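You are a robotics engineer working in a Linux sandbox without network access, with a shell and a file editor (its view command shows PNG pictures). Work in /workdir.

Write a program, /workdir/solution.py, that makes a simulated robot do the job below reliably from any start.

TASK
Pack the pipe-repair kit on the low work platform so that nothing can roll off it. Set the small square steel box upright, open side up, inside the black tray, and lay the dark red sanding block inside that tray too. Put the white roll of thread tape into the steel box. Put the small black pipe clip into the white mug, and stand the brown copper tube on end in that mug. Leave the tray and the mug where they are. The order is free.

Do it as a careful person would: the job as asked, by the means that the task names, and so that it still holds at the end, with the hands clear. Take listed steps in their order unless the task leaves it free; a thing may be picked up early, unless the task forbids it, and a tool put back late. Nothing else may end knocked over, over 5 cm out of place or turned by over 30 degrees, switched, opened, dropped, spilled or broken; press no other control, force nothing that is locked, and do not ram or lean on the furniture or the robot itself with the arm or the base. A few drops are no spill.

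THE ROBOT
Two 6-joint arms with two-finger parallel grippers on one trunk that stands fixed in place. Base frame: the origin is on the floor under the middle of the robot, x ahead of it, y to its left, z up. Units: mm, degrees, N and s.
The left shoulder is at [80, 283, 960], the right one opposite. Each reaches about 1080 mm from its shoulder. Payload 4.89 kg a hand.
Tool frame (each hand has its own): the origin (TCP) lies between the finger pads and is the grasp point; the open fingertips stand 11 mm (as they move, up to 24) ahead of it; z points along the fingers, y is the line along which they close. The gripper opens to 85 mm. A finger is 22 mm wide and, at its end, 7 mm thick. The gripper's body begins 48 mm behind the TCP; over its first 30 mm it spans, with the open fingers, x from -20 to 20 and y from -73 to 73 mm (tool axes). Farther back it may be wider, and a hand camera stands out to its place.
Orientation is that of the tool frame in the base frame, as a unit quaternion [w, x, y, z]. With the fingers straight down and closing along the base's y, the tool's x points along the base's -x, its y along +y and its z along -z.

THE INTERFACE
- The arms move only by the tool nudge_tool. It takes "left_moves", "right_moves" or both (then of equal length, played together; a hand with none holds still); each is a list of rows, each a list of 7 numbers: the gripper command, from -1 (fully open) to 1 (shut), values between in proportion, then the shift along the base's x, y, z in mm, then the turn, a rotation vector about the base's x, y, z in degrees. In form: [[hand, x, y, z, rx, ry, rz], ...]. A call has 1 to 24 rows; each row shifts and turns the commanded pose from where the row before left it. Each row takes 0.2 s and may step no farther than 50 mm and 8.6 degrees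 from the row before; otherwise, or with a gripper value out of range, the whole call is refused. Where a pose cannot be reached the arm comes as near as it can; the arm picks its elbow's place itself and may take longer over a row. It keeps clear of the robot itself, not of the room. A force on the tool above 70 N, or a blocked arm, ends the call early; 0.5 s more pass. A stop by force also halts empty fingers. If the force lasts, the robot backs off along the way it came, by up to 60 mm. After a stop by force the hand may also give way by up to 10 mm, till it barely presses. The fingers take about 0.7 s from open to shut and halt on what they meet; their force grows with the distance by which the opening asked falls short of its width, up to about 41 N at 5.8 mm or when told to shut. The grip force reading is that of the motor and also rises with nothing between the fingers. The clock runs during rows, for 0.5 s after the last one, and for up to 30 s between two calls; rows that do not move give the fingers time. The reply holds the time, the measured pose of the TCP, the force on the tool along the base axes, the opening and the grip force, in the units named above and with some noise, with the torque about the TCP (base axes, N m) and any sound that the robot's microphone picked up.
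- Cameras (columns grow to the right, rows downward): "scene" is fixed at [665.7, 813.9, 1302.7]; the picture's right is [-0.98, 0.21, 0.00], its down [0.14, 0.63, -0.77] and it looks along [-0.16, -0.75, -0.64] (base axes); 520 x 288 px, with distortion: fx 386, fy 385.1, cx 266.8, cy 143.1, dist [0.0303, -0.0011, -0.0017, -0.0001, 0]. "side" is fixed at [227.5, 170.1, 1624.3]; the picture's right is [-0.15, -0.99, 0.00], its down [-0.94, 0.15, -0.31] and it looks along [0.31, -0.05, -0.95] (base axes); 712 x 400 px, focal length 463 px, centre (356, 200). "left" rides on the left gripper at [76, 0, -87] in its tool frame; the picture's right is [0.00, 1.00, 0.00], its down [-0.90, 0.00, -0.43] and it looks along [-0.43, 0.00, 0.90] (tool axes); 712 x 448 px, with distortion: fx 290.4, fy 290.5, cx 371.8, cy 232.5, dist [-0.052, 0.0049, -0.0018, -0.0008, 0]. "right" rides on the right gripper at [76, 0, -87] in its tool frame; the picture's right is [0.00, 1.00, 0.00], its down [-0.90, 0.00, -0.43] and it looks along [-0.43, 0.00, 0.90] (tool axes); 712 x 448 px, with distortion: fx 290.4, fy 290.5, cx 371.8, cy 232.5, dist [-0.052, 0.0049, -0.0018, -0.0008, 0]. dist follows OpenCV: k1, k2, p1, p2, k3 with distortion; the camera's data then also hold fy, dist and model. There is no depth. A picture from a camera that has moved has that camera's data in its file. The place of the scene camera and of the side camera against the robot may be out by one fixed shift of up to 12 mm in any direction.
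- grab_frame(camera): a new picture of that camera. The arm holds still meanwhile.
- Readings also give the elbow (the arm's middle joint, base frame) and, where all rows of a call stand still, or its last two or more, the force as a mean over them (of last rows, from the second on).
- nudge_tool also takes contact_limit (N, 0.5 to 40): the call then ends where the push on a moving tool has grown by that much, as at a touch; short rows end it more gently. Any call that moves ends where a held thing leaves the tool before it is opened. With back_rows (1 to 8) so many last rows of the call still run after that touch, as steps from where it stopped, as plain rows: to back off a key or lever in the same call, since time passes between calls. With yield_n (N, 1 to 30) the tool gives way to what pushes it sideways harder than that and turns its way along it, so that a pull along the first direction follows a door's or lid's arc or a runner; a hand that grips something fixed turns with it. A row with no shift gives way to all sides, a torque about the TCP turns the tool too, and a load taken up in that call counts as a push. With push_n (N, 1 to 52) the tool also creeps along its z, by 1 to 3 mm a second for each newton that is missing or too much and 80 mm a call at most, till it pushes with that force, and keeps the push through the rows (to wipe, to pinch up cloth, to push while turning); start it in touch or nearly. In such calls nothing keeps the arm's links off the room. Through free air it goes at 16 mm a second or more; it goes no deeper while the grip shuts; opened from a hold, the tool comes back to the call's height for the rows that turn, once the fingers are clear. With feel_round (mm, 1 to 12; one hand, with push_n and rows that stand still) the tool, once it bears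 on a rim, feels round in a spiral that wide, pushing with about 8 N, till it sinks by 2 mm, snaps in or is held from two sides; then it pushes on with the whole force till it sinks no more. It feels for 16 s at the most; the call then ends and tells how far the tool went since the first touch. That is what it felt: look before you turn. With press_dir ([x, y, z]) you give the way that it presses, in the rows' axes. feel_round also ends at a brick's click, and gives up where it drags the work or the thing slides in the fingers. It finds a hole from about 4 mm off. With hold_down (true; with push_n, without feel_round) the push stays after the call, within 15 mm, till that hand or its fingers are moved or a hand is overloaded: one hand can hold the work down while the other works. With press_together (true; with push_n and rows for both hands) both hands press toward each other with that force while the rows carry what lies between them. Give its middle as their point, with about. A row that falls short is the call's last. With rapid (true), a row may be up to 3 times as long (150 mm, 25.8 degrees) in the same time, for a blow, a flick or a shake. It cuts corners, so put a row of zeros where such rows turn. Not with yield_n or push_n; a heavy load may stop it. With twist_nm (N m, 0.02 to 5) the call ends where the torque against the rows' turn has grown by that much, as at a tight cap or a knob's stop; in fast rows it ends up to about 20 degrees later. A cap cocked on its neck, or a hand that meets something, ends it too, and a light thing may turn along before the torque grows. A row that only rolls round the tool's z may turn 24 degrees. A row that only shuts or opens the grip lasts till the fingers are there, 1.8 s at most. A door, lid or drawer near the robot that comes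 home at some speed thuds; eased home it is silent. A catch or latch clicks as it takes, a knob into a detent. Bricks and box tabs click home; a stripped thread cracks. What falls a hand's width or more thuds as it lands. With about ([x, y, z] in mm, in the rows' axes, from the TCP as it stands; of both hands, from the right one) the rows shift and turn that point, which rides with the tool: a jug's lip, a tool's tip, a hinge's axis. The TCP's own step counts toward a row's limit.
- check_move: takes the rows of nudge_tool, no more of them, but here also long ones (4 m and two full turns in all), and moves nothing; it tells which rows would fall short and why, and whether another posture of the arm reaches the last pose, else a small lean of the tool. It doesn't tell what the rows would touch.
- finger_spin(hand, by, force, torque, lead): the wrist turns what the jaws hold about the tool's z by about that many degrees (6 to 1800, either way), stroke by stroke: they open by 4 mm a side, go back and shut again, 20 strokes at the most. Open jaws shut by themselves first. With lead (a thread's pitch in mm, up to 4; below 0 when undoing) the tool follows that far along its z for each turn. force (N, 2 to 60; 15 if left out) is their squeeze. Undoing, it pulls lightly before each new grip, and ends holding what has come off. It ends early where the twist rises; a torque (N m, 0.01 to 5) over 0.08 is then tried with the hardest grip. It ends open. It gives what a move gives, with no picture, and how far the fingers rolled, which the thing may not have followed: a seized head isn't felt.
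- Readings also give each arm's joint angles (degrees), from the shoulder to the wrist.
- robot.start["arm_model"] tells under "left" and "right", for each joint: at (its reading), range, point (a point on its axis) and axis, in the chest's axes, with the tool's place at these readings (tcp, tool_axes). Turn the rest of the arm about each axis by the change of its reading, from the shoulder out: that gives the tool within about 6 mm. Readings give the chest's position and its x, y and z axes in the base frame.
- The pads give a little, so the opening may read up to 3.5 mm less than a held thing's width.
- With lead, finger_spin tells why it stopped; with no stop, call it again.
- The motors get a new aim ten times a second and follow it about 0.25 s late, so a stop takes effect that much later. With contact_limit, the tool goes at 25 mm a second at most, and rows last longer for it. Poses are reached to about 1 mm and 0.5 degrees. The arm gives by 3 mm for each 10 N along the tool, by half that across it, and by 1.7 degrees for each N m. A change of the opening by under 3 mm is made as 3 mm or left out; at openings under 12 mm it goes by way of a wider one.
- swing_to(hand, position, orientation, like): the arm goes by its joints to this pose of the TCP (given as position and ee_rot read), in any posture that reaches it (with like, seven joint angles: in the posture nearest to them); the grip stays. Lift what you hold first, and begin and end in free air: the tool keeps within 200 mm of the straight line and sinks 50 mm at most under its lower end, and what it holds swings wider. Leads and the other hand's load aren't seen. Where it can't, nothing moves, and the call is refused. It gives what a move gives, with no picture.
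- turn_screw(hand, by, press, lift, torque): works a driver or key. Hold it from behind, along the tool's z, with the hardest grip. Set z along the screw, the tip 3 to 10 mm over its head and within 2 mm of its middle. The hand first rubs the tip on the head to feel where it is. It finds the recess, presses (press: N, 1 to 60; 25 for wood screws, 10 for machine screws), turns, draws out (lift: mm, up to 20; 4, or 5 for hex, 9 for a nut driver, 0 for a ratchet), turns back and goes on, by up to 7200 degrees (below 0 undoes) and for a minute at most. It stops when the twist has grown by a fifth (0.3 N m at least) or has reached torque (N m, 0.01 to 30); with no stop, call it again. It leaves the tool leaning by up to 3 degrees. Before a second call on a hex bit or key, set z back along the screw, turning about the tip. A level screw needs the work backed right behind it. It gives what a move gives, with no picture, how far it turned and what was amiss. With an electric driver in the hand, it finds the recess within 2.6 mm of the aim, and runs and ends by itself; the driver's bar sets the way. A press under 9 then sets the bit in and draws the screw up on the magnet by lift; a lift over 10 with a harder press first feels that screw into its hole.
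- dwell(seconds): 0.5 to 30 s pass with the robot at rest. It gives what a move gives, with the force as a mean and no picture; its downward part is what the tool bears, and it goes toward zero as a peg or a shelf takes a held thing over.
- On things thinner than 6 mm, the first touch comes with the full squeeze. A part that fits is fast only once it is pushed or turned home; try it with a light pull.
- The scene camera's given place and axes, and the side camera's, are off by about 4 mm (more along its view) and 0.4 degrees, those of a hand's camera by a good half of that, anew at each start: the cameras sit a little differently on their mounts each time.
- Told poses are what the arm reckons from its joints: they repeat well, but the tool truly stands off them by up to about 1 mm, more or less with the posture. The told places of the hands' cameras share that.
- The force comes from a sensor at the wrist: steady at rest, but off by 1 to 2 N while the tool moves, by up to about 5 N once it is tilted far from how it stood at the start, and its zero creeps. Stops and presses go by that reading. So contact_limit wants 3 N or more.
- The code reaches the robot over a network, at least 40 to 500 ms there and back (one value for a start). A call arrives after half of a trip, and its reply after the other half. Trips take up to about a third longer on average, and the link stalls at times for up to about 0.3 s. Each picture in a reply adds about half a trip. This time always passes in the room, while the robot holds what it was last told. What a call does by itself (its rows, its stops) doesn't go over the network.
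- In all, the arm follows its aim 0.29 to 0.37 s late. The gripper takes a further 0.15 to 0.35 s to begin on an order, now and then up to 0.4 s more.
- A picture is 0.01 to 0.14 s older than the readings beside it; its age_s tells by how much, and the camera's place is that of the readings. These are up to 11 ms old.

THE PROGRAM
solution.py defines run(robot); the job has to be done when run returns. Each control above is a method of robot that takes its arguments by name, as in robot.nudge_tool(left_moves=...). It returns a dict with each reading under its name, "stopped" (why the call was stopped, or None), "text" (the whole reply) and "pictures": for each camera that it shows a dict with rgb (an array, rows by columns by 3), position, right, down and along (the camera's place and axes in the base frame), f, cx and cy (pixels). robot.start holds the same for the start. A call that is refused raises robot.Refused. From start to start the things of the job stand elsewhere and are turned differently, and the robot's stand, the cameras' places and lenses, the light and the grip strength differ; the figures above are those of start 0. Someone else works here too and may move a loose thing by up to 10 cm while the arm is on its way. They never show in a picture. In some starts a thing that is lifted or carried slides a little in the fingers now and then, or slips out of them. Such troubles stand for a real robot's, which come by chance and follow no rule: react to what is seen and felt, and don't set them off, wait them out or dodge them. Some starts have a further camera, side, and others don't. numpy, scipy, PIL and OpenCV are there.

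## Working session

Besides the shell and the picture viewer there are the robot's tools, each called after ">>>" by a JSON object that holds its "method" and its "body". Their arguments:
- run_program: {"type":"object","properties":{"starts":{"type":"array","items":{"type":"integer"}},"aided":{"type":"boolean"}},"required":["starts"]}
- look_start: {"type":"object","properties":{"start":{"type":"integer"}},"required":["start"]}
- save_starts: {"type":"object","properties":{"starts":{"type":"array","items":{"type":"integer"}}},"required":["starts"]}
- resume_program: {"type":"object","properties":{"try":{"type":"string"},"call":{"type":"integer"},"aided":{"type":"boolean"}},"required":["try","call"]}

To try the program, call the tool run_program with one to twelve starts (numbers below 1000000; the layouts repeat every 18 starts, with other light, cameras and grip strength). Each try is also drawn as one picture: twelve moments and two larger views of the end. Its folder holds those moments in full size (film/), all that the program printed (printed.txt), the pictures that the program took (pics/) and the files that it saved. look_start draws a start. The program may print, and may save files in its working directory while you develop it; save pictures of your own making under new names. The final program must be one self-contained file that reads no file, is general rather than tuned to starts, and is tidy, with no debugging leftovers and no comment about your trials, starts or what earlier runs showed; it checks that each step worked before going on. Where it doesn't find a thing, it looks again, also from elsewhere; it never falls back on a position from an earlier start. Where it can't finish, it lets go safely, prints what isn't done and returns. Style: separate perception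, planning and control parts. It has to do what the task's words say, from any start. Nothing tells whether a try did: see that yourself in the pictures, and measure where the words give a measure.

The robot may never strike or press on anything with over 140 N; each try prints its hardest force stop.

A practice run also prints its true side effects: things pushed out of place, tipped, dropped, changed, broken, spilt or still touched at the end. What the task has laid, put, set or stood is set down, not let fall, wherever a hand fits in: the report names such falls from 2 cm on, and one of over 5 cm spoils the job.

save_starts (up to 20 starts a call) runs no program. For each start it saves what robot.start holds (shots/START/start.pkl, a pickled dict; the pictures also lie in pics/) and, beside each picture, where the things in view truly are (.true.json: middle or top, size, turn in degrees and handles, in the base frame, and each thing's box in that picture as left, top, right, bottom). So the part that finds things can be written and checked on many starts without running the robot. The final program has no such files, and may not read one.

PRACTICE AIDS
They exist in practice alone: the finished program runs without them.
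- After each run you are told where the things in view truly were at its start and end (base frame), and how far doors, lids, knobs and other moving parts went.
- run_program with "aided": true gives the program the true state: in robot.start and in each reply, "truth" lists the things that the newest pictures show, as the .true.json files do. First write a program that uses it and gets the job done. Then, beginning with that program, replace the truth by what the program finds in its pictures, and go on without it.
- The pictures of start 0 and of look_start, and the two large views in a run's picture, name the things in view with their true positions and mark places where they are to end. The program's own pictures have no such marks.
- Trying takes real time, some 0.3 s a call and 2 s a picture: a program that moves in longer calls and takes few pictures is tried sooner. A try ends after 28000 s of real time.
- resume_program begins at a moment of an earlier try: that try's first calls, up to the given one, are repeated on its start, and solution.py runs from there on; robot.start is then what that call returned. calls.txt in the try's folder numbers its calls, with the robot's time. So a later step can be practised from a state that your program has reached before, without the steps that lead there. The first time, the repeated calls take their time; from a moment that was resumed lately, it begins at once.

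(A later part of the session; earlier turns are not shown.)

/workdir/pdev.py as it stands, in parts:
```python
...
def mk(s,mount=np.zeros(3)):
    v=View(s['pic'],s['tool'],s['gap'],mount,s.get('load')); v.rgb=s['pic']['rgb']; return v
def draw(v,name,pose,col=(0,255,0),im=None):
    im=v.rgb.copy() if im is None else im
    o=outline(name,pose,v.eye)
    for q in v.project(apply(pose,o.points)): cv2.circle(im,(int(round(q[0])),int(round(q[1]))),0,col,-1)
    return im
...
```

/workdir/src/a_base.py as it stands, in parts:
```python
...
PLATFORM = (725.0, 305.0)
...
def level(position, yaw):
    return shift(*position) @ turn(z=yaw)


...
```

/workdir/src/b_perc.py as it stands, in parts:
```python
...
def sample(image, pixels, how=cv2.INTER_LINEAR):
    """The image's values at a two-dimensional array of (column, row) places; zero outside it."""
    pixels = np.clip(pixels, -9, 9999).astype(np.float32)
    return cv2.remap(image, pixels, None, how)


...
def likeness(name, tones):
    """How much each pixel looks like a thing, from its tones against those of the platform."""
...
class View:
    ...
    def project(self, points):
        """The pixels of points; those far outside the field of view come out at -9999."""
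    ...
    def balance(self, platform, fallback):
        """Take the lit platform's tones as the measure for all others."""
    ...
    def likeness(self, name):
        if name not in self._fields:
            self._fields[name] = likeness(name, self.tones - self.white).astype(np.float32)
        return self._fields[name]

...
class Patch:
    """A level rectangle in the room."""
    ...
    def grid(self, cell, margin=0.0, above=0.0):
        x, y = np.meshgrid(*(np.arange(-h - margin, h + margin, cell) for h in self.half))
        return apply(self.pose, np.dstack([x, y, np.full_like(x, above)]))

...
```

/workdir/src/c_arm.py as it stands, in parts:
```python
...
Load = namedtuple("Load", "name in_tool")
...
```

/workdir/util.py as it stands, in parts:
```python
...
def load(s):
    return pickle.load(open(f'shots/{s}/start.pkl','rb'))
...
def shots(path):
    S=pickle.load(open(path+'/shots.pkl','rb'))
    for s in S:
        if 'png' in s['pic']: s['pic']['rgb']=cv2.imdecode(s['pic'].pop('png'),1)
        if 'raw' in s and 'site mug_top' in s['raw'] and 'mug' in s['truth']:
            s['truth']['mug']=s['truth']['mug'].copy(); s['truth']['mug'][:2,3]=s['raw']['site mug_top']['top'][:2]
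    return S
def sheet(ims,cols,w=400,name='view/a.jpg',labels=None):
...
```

>>> {"method": "run_program", "body": {"starts": [0], "aided": true}}

```text
start 0: the program ran to its end; ended at 2154 s after 1281 calls; force stops 0; side effects: none; picture: runs/007_start0/film.png
truly, at the start (base frame, mm): steel back box middle [616.0, -11.0, 581.0], turned 120.0 degrees; tray top [600.0, 209.0, 573.0], turned 55.0 degrees; abrasive block middle [715.0, 54.0, 581.0], turned -45.0 degrees; thread tape roll middle [536.0, 44.0, 577.0], turned -65.0 degrees; steel back box top [616.0, -11.0, 572.0], turned 120.0 degrees; 20 mm black clip middle [794.0, 10.0, 575.0], turned 106.0 degrees; site mug top [484.0, 327.0, 575.0], turned 176.0 degrees; tarnished copper pipe middle [844.0, -139.0, 582.0], turned -98.0 degrees; patterned mug middle [466.0, 329.0, 622.0], turned 176.0 degrees; paperwork tray middle [600.0, 209.0, 586.0], turned 55.0 degrees
truly, at the end (base frame, mm): steel back box middle [570.0, 166.0, 586.0], turned 144.0 degrees; tray top [600.0, 208.0, 573.0], turned 55.0 degrees; abrasive block middle [636.0, 237.0, 585.0], turned -34.0 degrees; thread tape roll middle [571.0, 164.0, 585.0], turned -67.0 degrees; steel back box top [570.0, 166.0, 576.0], turned 144.0 degrees; 20 mm black clip middle [481.0, 335.0, 581.0], turned 140.0 degrees; site mug top [485.0, 327.0, 575.0], turned 176.0 degrees; tarnished copper pipe middle [843.0, -140.0, 582.0], turned -98.0 degrees
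  [2098s #548] look mug 0.9
  [2098s #548] fit find tray 6v s0.70 f0.75 seen1.00 at [598.5 207.6 588.9] moved [1.8 0.6 0.4] tilt 0 err [-1.5 -0.4  1.9] yaw -0 truetilt 0
  [2098s #548] look tray 0.87
  [2098s #548] fit find block 6v s0.60 f0.99 seen1.00 at [636.3 238.1 587.2] moved [ 0.9  1.5 -0.7] tilt 0 err [0.3 1.1 2.2] yaw -0 truetilt 0
  [2098s #548] look block 1.55
  [2098s #548] fit find box 6v s0.71 f0.65 seen1.00 at [569.9 165.9 589. ] moved [0.7 0.7 1.1] tilt 0 err [-0.1 -0.1  3. ] yaw -0 truetilt 0
  [2098s #548] look box 1.07
  [2098s #548] fit find tape 6v s0.00 f0.00 seen0.00 at [571.  163.9 587.5] moved [0. 0. 0.] tilt 0 err [-0.  -0.1  2.5] yaw 0 truetilt 0
  [2098s #548] look tape 1.24
The tape is not in sight.
  [2098s #548] fit find tube 6v s0.61 f0.97 seen1.00 at [ 842.7 -139.8  581.7] moved [ 1.1 -1.3 -3.1] tilt 0 err [-0.3  0.2 -0.3] yaw -0 truetilt 0
  [2098s #548] look tube 1.92
  [2098s #548] plan tube ('right', 14)
  [2116s #550] fit find mug 2v s0.98 f0.62 seen1.00 at [486.3 327.4 622.2] moved [ 0.5 -1.4 -1.3] tilt 0 err [ 2.6 -0.4  0.2] yaw -0 truetilt 0
  [2116s #550] look mug 1.09
  [2122s #552] fit find tube 2v s0.65 f0.96 seen0.88 at [ 843.5 -139.8  580.9] moved [-0.3 -3.1 -3.9] tilt 0 err [ 0.5  0.2 -1.1] yaw -0 truetilt 0
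  [2122s #552] look tube 1.58
  [2126s #553] fit track tube 1v s0.32 f0.25 seen0.70 at [ 843.8 -140.2  580.9] moved [ 0.4 -0.4  0. ] tilt 0 err [ 0.8 -0.2 -1.1] yaw -0 truetilt 0
  [2130s #555] fit find tube 2v s0.63 f0.95 seen0.87 at [ 843.3 -139.5  580.6] moved [-1.2 -4.7 -4.1] tilt 0 err [ 0.3  0.5 -1.4] yaw -0 truetilt 0
  [2130s #555] look tube 1.58
  [2134s #556] fit track tube 1v s0.35 f0.25 seen0.70 at [ 843.8 -139.   580.6] moved [ 0.5  0.5 -0. ] tilt 0 err [ 0.8  1.  -1.4] yaw -0 truetilt 0
  [2138s #558] fit find tube 2v s0.65 f0.95 seen0.86 at [ 843.2 -140.3  581.5] moved [-1.1 -3.8 -3.2] tilt 0 err [ 0.2 -0.3 -0.5] yaw -0 truetilt 0
  [2138s #558] look tube 1.59
  [2142s #559] fit track tube 1v s0.37 f0.25 seen0.70 at [ 843.6 -141.2  581.5] moved [ 0.4 -0.9  0. ] tilt 0 err [ 0.6 -1.2 -0.5] yaw -0 truetilt 0
  [2147s #561] fit find tube 2v s0.62 f0.95 seen0.86 at [ 843.3 -139.9  581. ] moved [-0.9 -4.6 -3.8] tilt 0 err [ 0.3  0.1 -1. ] yaw -0 truetilt 0
  [2147s #561] look tube 1.6
  [2150s #562] fit track tube 1v s0.36 f0.25 seen0.70 at [ 843.6 -140.4  581. ] moved [ 0.2 -0.5  0. ] tilt 0 err [ 0.6 -0.4 -1. ] yaw -0 truetilt 0
Trouble: the tube cannot be made out.
Not done: ['tape', 'tube']
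```

```bash
cd /workdir; head -75 runs/007_start0/printed.txt | cut -c1-190; du -sh runs/007_start0; df -h . | tail -1
```

```text
  [22s #5] fit find mug 6v s0.84 f0.85 seen1.00 at [482.8 327.  623.8] moved [0.5 0.7 0.3] tilt 0 err [-0.8 -0.8  1.8] yaw 0 truetilt 0
  [22s #5] look mug 0.95
  [22s #5] fit find tray 6v s0.72 f0.80 seen1.00 at [599.3 208.6 588.2] moved [ 0.7  0.6 -0.3] tilt 0 err [-0.7 -0.4  2.2] yaw 0 truetilt 0
  [22s #5] look tray 1.07
  [22s #5] fit find block 6v s0.70 f0.91 seen1.00 at [715.   54.9 580.4] moved [ 2.6  1.5 -3.1] tilt 0 err [ 0.   0.9 -0.6] yaw 0 truetilt 0
  [22s #5] look block 1.79
  [22s #5] fit find box 6v s0.60 f0.52 seen1.00 at [615.3 -10.1 581.1] moved [ 0.6 -0.2 -2.4] tilt 0 err [-0.7  0.9  0.1] yaw 0 truetilt 0
  [22s #5] look box 0.88
  [22s #5] fit find tape 6v s0.77 f0.92 seen1.00 at [535.9  44.7 577.3] moved [ 0.2 -0.2 -1.7] tilt 0 err [-0.1  0.7  0.3] yaw 0 truetilt 0
  [22s #5] look tape 1.5
  [22s #5] fit find tube 6v s0.59 f0.95 seen1.00 at [ 843.7 -139.1  581.1] moved [ 1.1  1.1 -3.7] tilt 0 err [-0.3 -0.1 -0.9] yaw -0 truetilt 0
  [22s #5] look tube 1.92
  [22s #5] fit find clip 6v s0.24 f0.42 seen1.00 at [792.5   9.9 575.2] moved [ 0.2  0.2 -1.8] tilt 0 err [-1.5 -0.1  0.2] yaw 4 truetilt 0
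  [22s #5] look clip 1.14
  [22s #5] plan box ('right', 3)
  [38s #7] fit find tray 2v s0.53 f0.76 seen1.00 at [599.5 207.2 587.8] moved [ 1.2  1.7 -0.7] tilt 0 err [-0.5 -1.8  1.8] yaw 0 truetilt 0
  [38s #7] look tray 1.4
  [43s #9] fit find box 2v s0.67 f0.63 seen1.00 at [615.6 -10.4 581.8] moved [ 1.3  0.7 -1.7] tilt 0 err [-0.4  0.6  0.8] yaw 0 truetilt 0
  [43s #9] look box 1.01
  [45s #10] fit track box 1v s0.59 f0.78 seen1.00 at [615.6 -11.1 581.8] moved [ 0.  -0.7  0. ] tilt 0 err [-0.4 -0.1  0.8] yaw -0 truetilt 0
  [56s #11] fit measure_load box 1v s0.69 f0.68 seen0.78 at [616.2 -11.2 630.7] moved [ 0.5  0.3 -0.3] tilt 1 err [ 0.2 -0.2  0.7] yaw -0 truetilt 1
  [58s #12] fit measure_load box 1v s0.83 f0.84 seen0.77 at [571.9 168.7 635.7] moved [ 1.5  1.8 -1. ] tilt 1 err [ 0.9  1.7 -1.3] yaw 0 truetilt 0
  [58s #12] fit track tray 1v s0.50 f0.90 seen0.49 at [601.3 209.  587.8] moved [ 1.9  1.8 -0. ] tilt 0 err [1.3 0.  1.8] yaw -0 truetilt 0
  [64s #12] short box 0.0
  [72s #14] fit find box 2v s0.63 f0.76 seen1.00 at [570.5 165.9 586.5] moved [-0.7  0.6 -0.4] tilt 0 err [-0.5 -0.1  1.5] yaw 0 truetilt 0
  [72s #14] look box 1.21
  [72s #14] packed box True
  [72s #14] plan tape ('right', 2)
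  [77s #16] fit find box 2v s0.70 f0.81 seen1.00 at [570.9 166.2 587.5] moved [ 1.4 -0.7  0.6] tilt 0 err [-0.1  0.2  2.5] yaw 0 truetilt 0
  [77s #16] look box 1.28
  [81s #18] fit find tape 2v s0.83 f1.00 seen1.00 at [535.8  43.7 577.1] moved [ 0.8  0.  -1.9] tilt 0 err [-0.2 -0.3  0.1] yaw 0 truetilt 0
  [81s #18] look tape 1.61
  [83s #19] fit track tape 1v s0.82 f0.90 seen1.00 at [535.7  43.8 577.1] moved [-0.1  0.1  0. ] tilt 0 err [-0.3 -0.2  0.1] yaw 0 truetilt 0
  [94s #20] fit measure_load tape 1v s0.79 f0.78 seen0.83 at [535.8  43.9 626.5] moved [ 0.2  0.1 -0.2] tilt 0 err [-0.2 -0.1  0.5] yaw -0 truetilt 0
  [95s #21] fit measure_load tape 1v s0.88 f0.84 seen0.83 at [570.6 167.2 652.1] moved [ 0.1 -0.  -0.5] tilt 0 err [-0.4  0.2  0.1] yaw -0 truetilt 1
  [95s #21] fit track box 1v s0.68 f0.67 seen0.59 at [570.1 166.3 587.5] moved [-0.8  0.1  0. ] tilt 0 err [-0.9  0.3  2.5] yaw 0 truetilt 0
  [97s #22] fit measure_load tape 1v s0.89 f0.81 seen0.83 at [570.2 165.8 616.5] moved [-0.3  0.1  0.1] tilt 0 err [ 0.2 -0.2 -0.5] yaw -0 truetilt 1
  [97s #22] fit track box 2v s0.75 f0.63 seen0.59 at [570.1 166.5 586.8] moved [-0.   0.2 -0.7] tilt 0 err [-0.9  0.5  1.8] yaw 0 truetilt 0
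  [102s #22] short tape 0.0
  [110s #24] fit find tape 2v s0.00 f0.00 seen0.00 at [571.7 164.3 585.3] moved [0. 0. 0.] tilt 0 err [ 0.7 -0.7  0.3] yaw -0 truetilt 0
  [110s #24] look tape 1.55
Trouble: the tape is not where it was.
  [137s #30] fit find mug 6v s0.81 f0.82 seen1.00 at [483.2 326.9 623.5] moved [ 0.8  0.6 -0. ] tilt 0 err [-0.5 -0.9  1.5] yaw 0 truetilt 0
  [137s #30] look mug 0.94
  [137s #30] fit find tray 6v s0.73 f0.85 seen1.00 at [599.1 208.1 588.4] moved [ 2.4  1.1 -0.1] tilt 0 err [-0.9 -0.9  2.4] yaw 0 truetilt 0
  [137s #30] look tray 1.05
  [137s #30] fit find block 6v s0.69 f0.91 seen1.00 at [715.   54.6 580.6] moved [ 2.5  1.2 -2.9] tilt 0 err [-0.   0.6 -0.4] yaw 0 truetilt 0
  [137s #30] look block 1.83
  [137s #30] fit find box 6v s0.69 f0.70 seen1.00 at [569.2 165.6 586.8] moved [ 0.   0.4 -0.6] tilt 0 err [-1.8 -0.4  1.8] yaw 0 truetilt 0
  [137s #30] look box 0.98
  [137s #30] fit find tape 6v s0.00 f0.00 seen0.00 at [571.  163.9 585.3] moved [0. 0. 0.] tilt 0 err [-0.  -1.1  0.3] yaw 0 truetilt 0
  [137s #30] look tape 1.26
The tape is not in sight.
  [137s #30] fit find tube 6v s0.61 f0.96 seen1.00 at [ 843.6 -139.3  581.3] moved [ 1.   0.9 -3.4] tilt 0 err [-0.4 -0.3 -0.7] yaw -0 truetilt 0
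  [137s #30] look tube 1.91
  [137s #30] fit find clip 6v s0.25 f0.43 seen1.00 at [792.1   9.4 575.5] moved [ 0.4  1.7 -1.5] tilt 0 err [-1.9 -0.6  0.5] yaw 5 truetilt 0
  [137s #30] look clip 1.19
  [137s #30] plan clip ('left', 33)
  [153s #32] fit find mug 2v s0.96 f0.76 seen1.00 at [484.2 326.  620.3] moved [-1.   1.2 -3.2] tilt 0 err [ 0.5 -1.7 -1.7] yaw -0 truetilt 0
  [153s #32] look mug 1.07
  [158s #34] fit find clip 2v s0.34 f0.90 seen1.00 at [793.4   8.5 574.9] moved [ 0.8  0.1 -2.1] tilt 0 err [-0.6 -1.5 -0.1] yaw 1 truetilt 0
  [158s #34] look clip 1.72
  [160s #35] fit track clip 1v s0.36 f0.89 seen1.00 at [793.3   9.2 574.9] moved [-0.1  0.6 -0. ] tilt 0 err [-0.7 -0.8 -0.1] yaw 1 truetilt 0
  [171s #36] fit measure_load clip 1v s0.43 f0.63 seen0.81 at [794.4   7.1 621.5] moved [ 0.4 -1.7 -3.5] tilt 4 err [-0.6 -1.9 -2.5] yaw -1 truetilt 0
  [175s #37] fit measure_load clip 1v s0.18 f0.66 seen0.79 at [487.  321.1 700.9] moved [-0.5  0.6  1.8] tilt 15 err [-1.  -0.9 -1.1] yaw -0 truetilt 17
  [175s #37] fit track mug 1v s0.96 f0.55 seen0.57 at [484.  326.6 620.3] moved [-0.2  0.5  0. ] tilt 0 err [ 0.3 -1.2 -1.7] yaw -0 truetilt 0
  [181s #37] short clip 0.0
  [190s #39] fit find mug 2v s0.87 f0.76 seen1.00 at [484.1 326.1 620.8] moved [-1.8 -0.5 -2.7] tilt 0 err [ 0.5 -1.7 -1.2] yaw -0 truetilt 0
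  [190s #39] look mug 1.04
  [190s #39] packed clip True
  [190s #39] plan block ('left', 6)
  [194s #41] fit find tray 2v s0.49 f0.84 seen1.00 at [598.9 207.4 587.3] moved [ 2.7  0.3 -1.2] tilt 0 err [-1.1 -1.6  1.3] yaw 0 truetilt 0
  [194s #41] look tray 1.27
  [198s #43] fit find block 2v s0.55 f1.00 seen1.00 at [714.2  53.1 579.2] moved [ 0.3 -0.5 -4.3] tilt 0 err [-0.8 -0.9 -1.8] yaw -0 truetilt 0
  [198s #43] look block 2.31
597M	runs/007_start0
/dev/vda        252G  2.6G   79G   4% /
```

View /workdir/runs/007_start0/film.png

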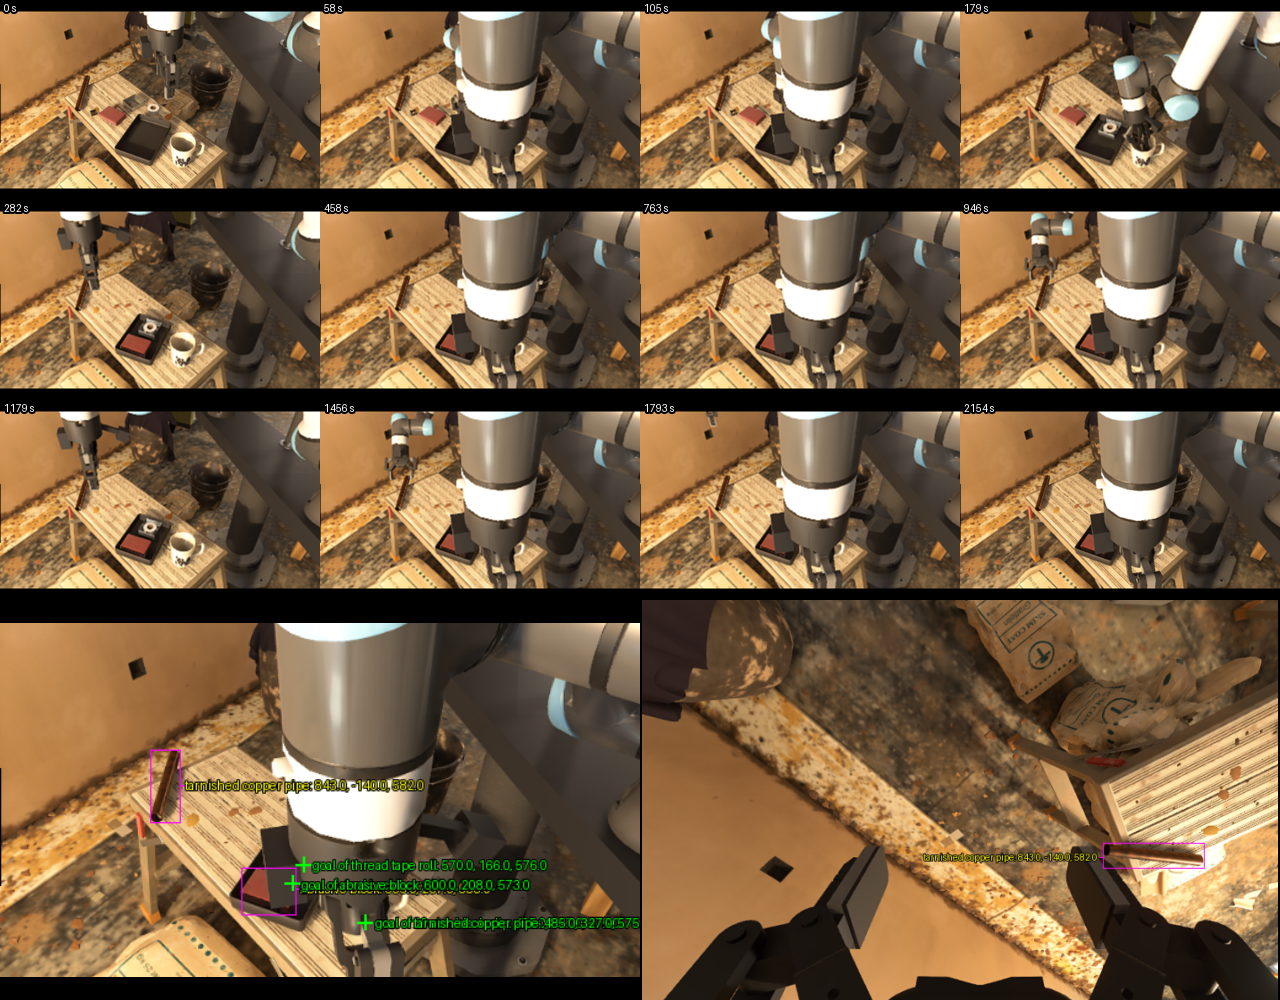

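```bash
cd /workdir; ls -l --time-style=full-iso runs/007_start0 | awk '{print $7,$9,$5}'; ls -l --time-style=full-iso runs/007_start0/pics | grep png | awk '{print $7,$9}' | sed -n '1p;7p;15p;25p;50p;100p;200p;300p;400p;500p;$p'; ls -l --time-style=full-iso solution.py; for i in 2 3 7 10 13; do ls -l --time-style=full-iso runs/006_start$i/pics | grep png | awk '{print $7,$9}' | sed -n '1p;$p' | tr '\n' ' '; echo; done; sed -n 76,112p runs/007_start0/printed.txt | cut -c1-180
```

```text
  
00:00:00.000000000 calls.txt 30242
05:45:03.318217672 film 4096
00:00:00.000000000 film.png 1640672
05:43:36.623247782 pics 36864
05:43:45.482221168 printed.txt 74020
05:43:46.386221127 shots.pkl 325404578
04:20:13.814808011 solution.py 69637
00:00:00.000000000 000_left.png
00:00:00.000000000 009_left.png
00:00:00.000000000 031_right.png
00:00:00.000000000 076_right.png
00:00:00.000000000 1039_left.png
00:00:00.000000000 1145_right.png
00:00:00.000000000 145_left.png
00:00:00.000000000 391_right.png
00:00:00.000000000 620_right.png
00:00:00.000000000 847_right.png
00:00:00.000000000 998_left.png
-rw-r--r-- 1 agent agent 69637 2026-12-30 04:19:24.280093112 +0000 solution.py
00:00:00.000000000 000_left.png 00:00:00.000000000 069_right.png 
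00:00:00.000000000 000_left.png 00:00:00.000000000 069_right.png 
00:00:00.000000000 000_left.png 00:00:00.000000000 068_right.png 
00:00:00.000000000 000_left.png 00:00:00.000000000 068_right.png 
00:00:00.000000000 000_left.png 00:00:00.000000000 069_right.png 
  [200s #44] fit track block 1v s0.62 f1.00 seen1.00 at [713.9  52.7 579.2] moved [-0.4 -0.3  0. ] tilt 0 err [-1.1 -1.3 -1.8] yaw 0 truetilt 0
  [211s #45] fit measure_load block 1v s0.54 f0.85 seen0.63 at [713.3  52.3 628.1] moved [-0.2  0.3 -0.8] tilt 1 err [-0.7 -0.7 -1.9] yaw -0 truetilt 0
  [213s #46] fit measure_load block 1v s0.43 f0.85 seen0.78 at [623.5 244.3 636.5] moved [-0.2 -0.1  0.7] tilt 2 err [-0.5 -0.7 -1.5] yaw -0 truetilt 1
  [213s #46] fit track tray 1v s0.46 f0.94 seen0.61 at [601.6 206.5 587.3] moved [ 2.8 -0.9 -0. ] tilt 0 err [ 1.6 -1.5  0.3] yaw 0 truetilt 0
  [219s #46] short block 0.0
  [228s #48] fit find block 2v s0.39 f1.00 seen1.00 at [635.6 237.9 584.8] moved [-0.2  2.2 -1.5] tilt 0 err [-0.4  0.9 -0.2] yaw -0 truetilt 0
  [228s #48] look block 1.84
  [228s #48] packed block True
  [228s #48] plan tube ('right', 14)
  [238s #50] fit find mug 2v s0.98 f0.60 seen1.00 at [486.2 327.3 622.1] moved [ 0.1 -0.8 -1.4] tilt 0 err [ 2.6 -0.5  0.1] yaw -0 truetilt 0
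  [238s #50] look mug 1.1
  [245s #52] fit find tube 2v s0.65 f0.95 seen0.86 at [ 843.4 -139.5  580.9] moved [-1.1 -3.2 -3.8] tilt 0 err [ 0.4  0.5 -1.1] yaw -0 truetilt 0
  [245s #52] look tube 1.59
  [249s #53] fit track tube 1v s0.38 f0.23 seen0.70 at [ 843.7 -139.6  580.9] moved [ 0.3 -0.1  0. ] tilt 0 err [ 0.7  0.4 -1.1] yaw -0 truetilt 0
  [253s #55] fit find tube 2v s0.64 f0.96 seen0.85 at [ 843.2 -140.4  581.8] moved [-1.3 -4.  -2.9] tilt 0 err [ 0.2 -0.4 -0.2] yaw -0 truetilt 0
  [253s #55] look tube 1.59
  [257s #56] fit track tube 1v s0.31 f0.28 seen0.70 at [ 843.5 -140.8  581.8] moved [ 0.3 -0.3  0. ] tilt 0 err [ 0.5 -0.8 -0.2] yaw -0 truetilt 0
  [261s #58] fit find tube 2v s0.63 f0.96 seen0.88 at [ 843.2 -139.9  581.7] moved [-0.9 -4.5 -3. ] tilt 0 err [ 0.2  0.1 -0.3] yaw -0 truetilt 0
  [261s #58] look tube 1.59
  [265s #59] fit track tube 1v s0.31 f0.25 seen0.70 at [ 843.8 -141.   581.7] moved [ 0.6 -1.1  0. ] tilt 0 err [ 0.8 -1.  -0.3] yaw -0 truetilt 0
  [270s #61] fit find tube 2v s0.65 f0.96 seen0.86 at [ 843.3 -140.4  581.8] moved [-0.9 -3.5 -2.9] tilt 0 err [ 0.3 -0.4 -0.2] yaw -0 truetilt 0
  [270s #61] look tube 1.59
  [274s #62] fit track tube 1v s0.32 f0.26 seen0.70 at [ 843.4 -141.7  581.8] moved [ 0.1 -1.3  0. ] tilt 0 err [ 0.4 -1.7 -0.2] yaw -0 truetilt 0
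Trouble: the tube cannot be made out.
  [299s #68] fit find mug 6v s0.83 f0.79 seen1.00 at [483.4 327.1 624.8] moved [-0.6  0.4  1.3] tilt 0 err [-0.3 -0.6  2.8] yaw 0 truetilt 0
  [299s #68] look mug 0.91
  [299s #68] fit find tray 6v s0.72 f0.75 seen1.00 at [598.4 207.8 588.6] moved [1.8 1.2 0.1] tilt 0 err [-1.6 -0.2  1.6] yaw 0 truetilt 0
  [299s #68] look tray 0.89
  [299s #68] fit find block 6v s0.59 f0.99 seen1.00 at [636.1 238.2 587. ] moved [ 0.8  2.1 -0.7] tilt 0 err [0.1 1.2 2. ] yaw -0 truetilt 0
  [299s #68] look block 1.58
  [299s #68] fit find box 6v s0.72 f0.67 seen1.00 at [569.4 165.6 588.2] moved [0.4 1.  0.6] tilt 0 err [-0.6 -0.4  2.2] yaw 0 truetilt 0
  [299s #68] look box 1.06
  [299s #68] fit find tape 6v s0.00 f0.00 seen0.00 at [571.5 164.3 586.7] moved [0. 0. 0.] tilt 0 err [0.5 0.3 1.7] yaw 0 truetilt 0
  [299s #68] look tape 1.25
The tape is not in sight.
  [299s #68] fit find tube 6v s0.61 f0.97 seen1.00 at [ 842.6 -139.8  581.6] moved [ 1.1 -0.8 -3.2] tilt 0 err [-0.4  0.2 -0.4] yaw -0 truetilt 0
  [299s #68] look tube 1.91
```

```bash
cd /workdir; python - <<'E'
import pickle
S=pickle.load(open('runs/007_start0/shots.pkl','rb')); pickle.dump(S[:57],open('runs/007_start0/shots.pkl','wb'))
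E
rm -rf runs/007_start0/pics
cat >> pdev.py <<'E'
def jobshots(r):
    S=shots(r); plat=next(s['platform'] for s in S if s['platform'] is not None); mounts={}; white={}
    for s in S:
        if np.any(s['mount']): mounts[s['side']]=s['mount']
    for i,s in enumerate(S):
        s['i']=i; s['load']=s['load'] and Load(*s['load'])
    def V(s):
        if isinstance(s,int): s=S[s]
        if 'v' not in s:
            m=mounts.get(s['side'],np.zeros(3)); P=Patch(plat,*PLATFORM)
            if s['side'] not in white: white[s['side']]=mk(next(q for q in S if q['side']==s['side']),m).balance(P,None)
            s['v']=mk(s,m); s['v'].balance(P,white[s['side']])
        return s['v']
    return S,Patch(plat,*PLATFORM),V
E
cat > show.py <<'E'
from pdev import *
# show.py run idx[:name] ...
S,P,V=jobshots('runs/'+sys.argv[1]); ims=[];lab=[]
for a in sys.argv[2:]:
    i,*n=a.split(':'); s=S[int(i)]; v=V(s); im=(255*(v.rgb/255.)**.8).astype(np.uint8)
    if n and n[0]: im=v.likeness(n[0])
    else:
        if n:
            for k,p in s['things'].items():
                if not(s['load'] and s['load'].name==k): im=draw(v,k,p,im=im)
            if s['load']: im=draw(v,s['load'].name,s['tool']@s['load'].in_tool,(255,0,255),im=im)
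    ims.append(im); lab.append(f"{i} {s['side']} {s['tag'][:40]}")
sheet(ims,3 if len(ims)>4 else 2,640,labels=lab)
E
python show.py 007_start0 53 53:tube 39 21: 22: 24 36: 37: 46:
```

```text
(no output)
```

View /workdir/view/a.jpg

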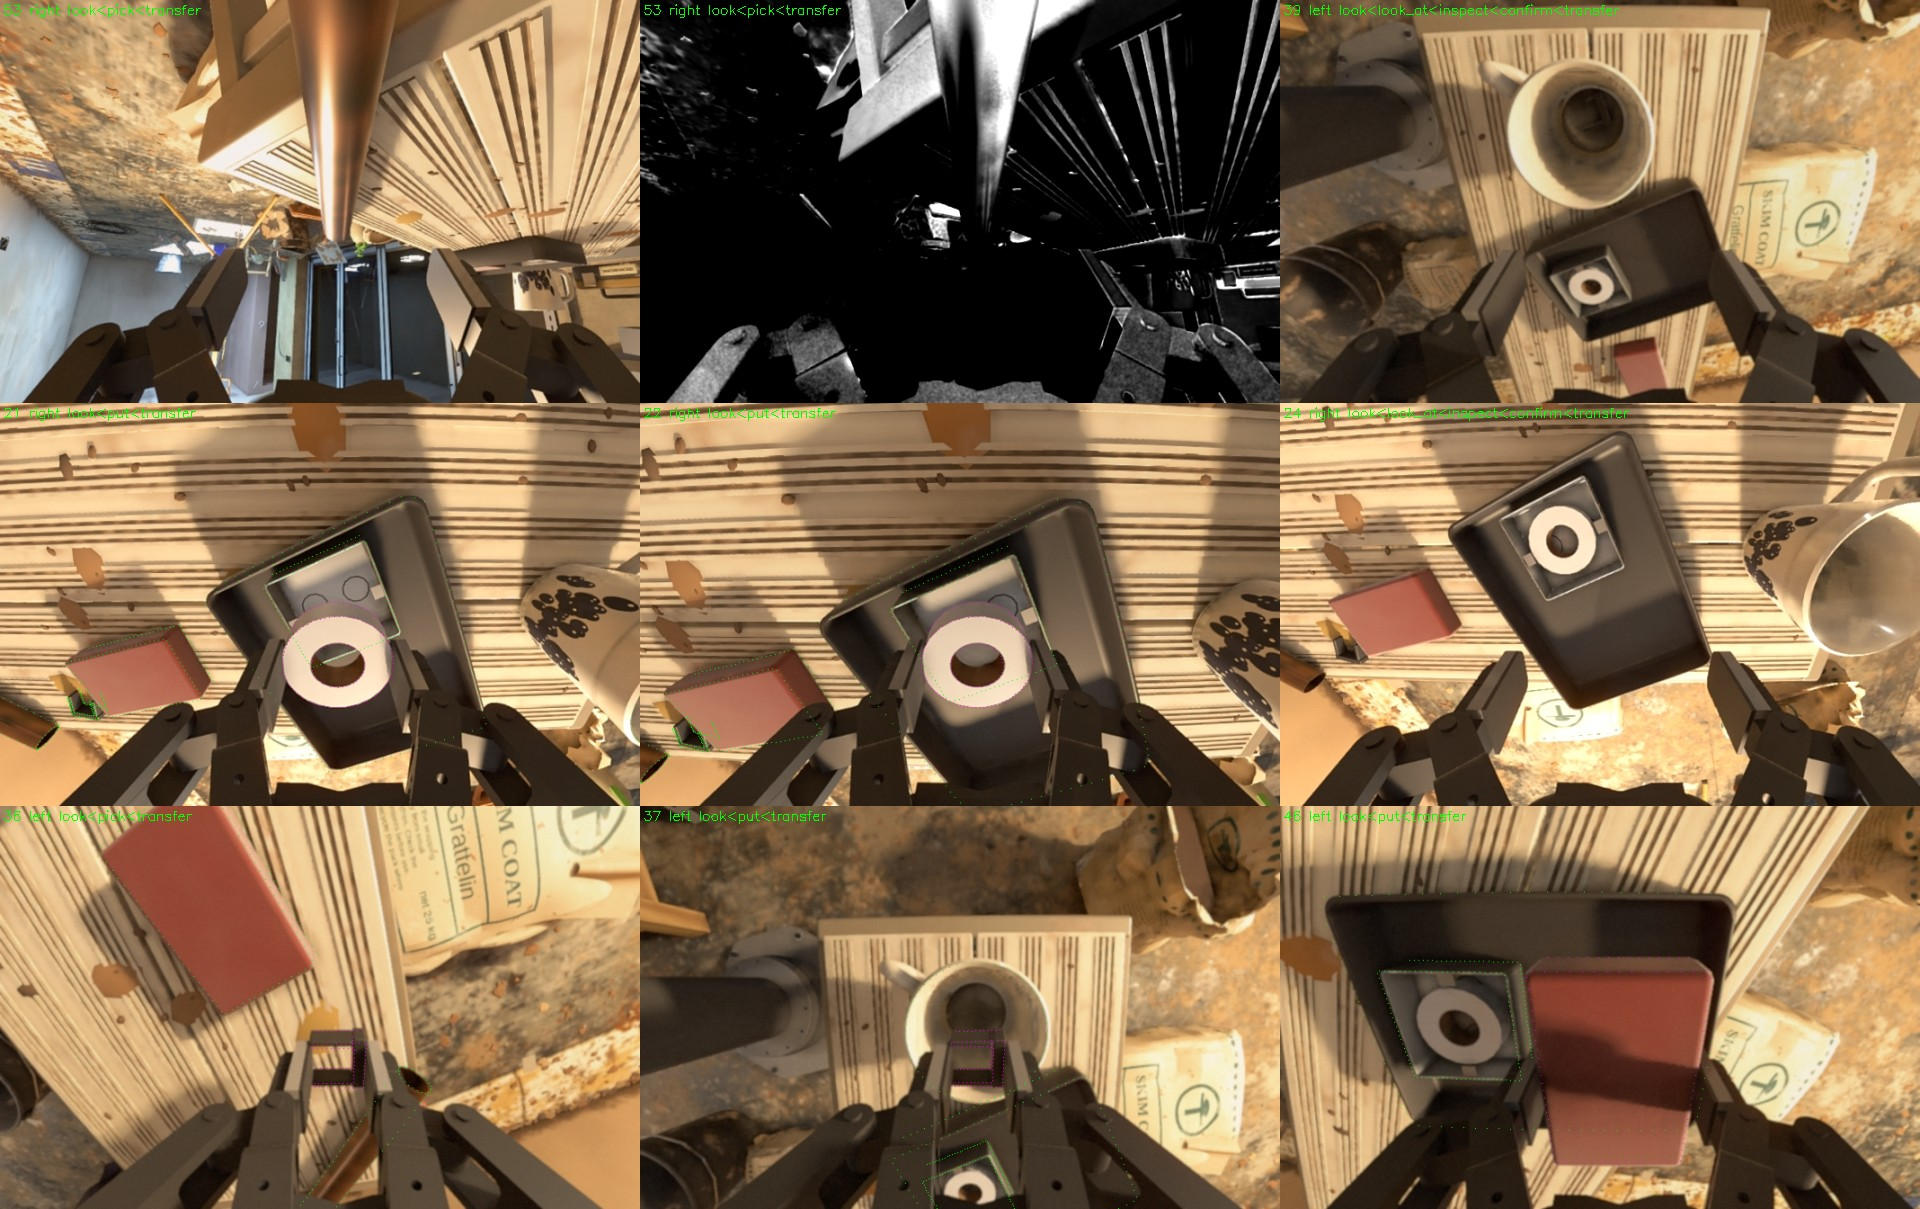

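```bash
cd /workdir; cat > t17.py <<'E'
from pdev import *
S,P,V=jobshots('runs/007_start0'); ims=[]
for i in (31,32,38,39,49,50):
    v=V(i); c=S[50]['truth']['mug'][:2,3]
    g=Patch(level((*c,581),0),90,90).grid(.25); px=v.project(g)
    rgb=sample(v.rgb.astype(np.float32),px,cv2.INTER_CUBIC); m=np.median(rgb[120:240,120:240]); print(m,rgb[120:240,120:240].reshape(-1,3).mean(0))
    ims.append(np.clip(rgb/m*.45,0,1))
for i in (31,32,38,39,49,50):
    v=V(i); ims.append(np.hypot(*np.moveaxis(sample(v.edges,v.project(g)),-1,0)))
sheet(ims,6,310); print(S[50]['truth']['clip'][:3,3],c)
E
python t17.py
```

```text
32.09549 [44.66 32.68 19.97]
39.192657 [52.57 39.75 26.61]
30.179407 [42.54 31.27 20.2 ]
18.03529 [28.62 19.65 11.03]
31.479942 [45.13 33.53 22.84]
23.407856 [35.57 25.11 15.29]
[481. 335. 581.] [485. 327.]
```

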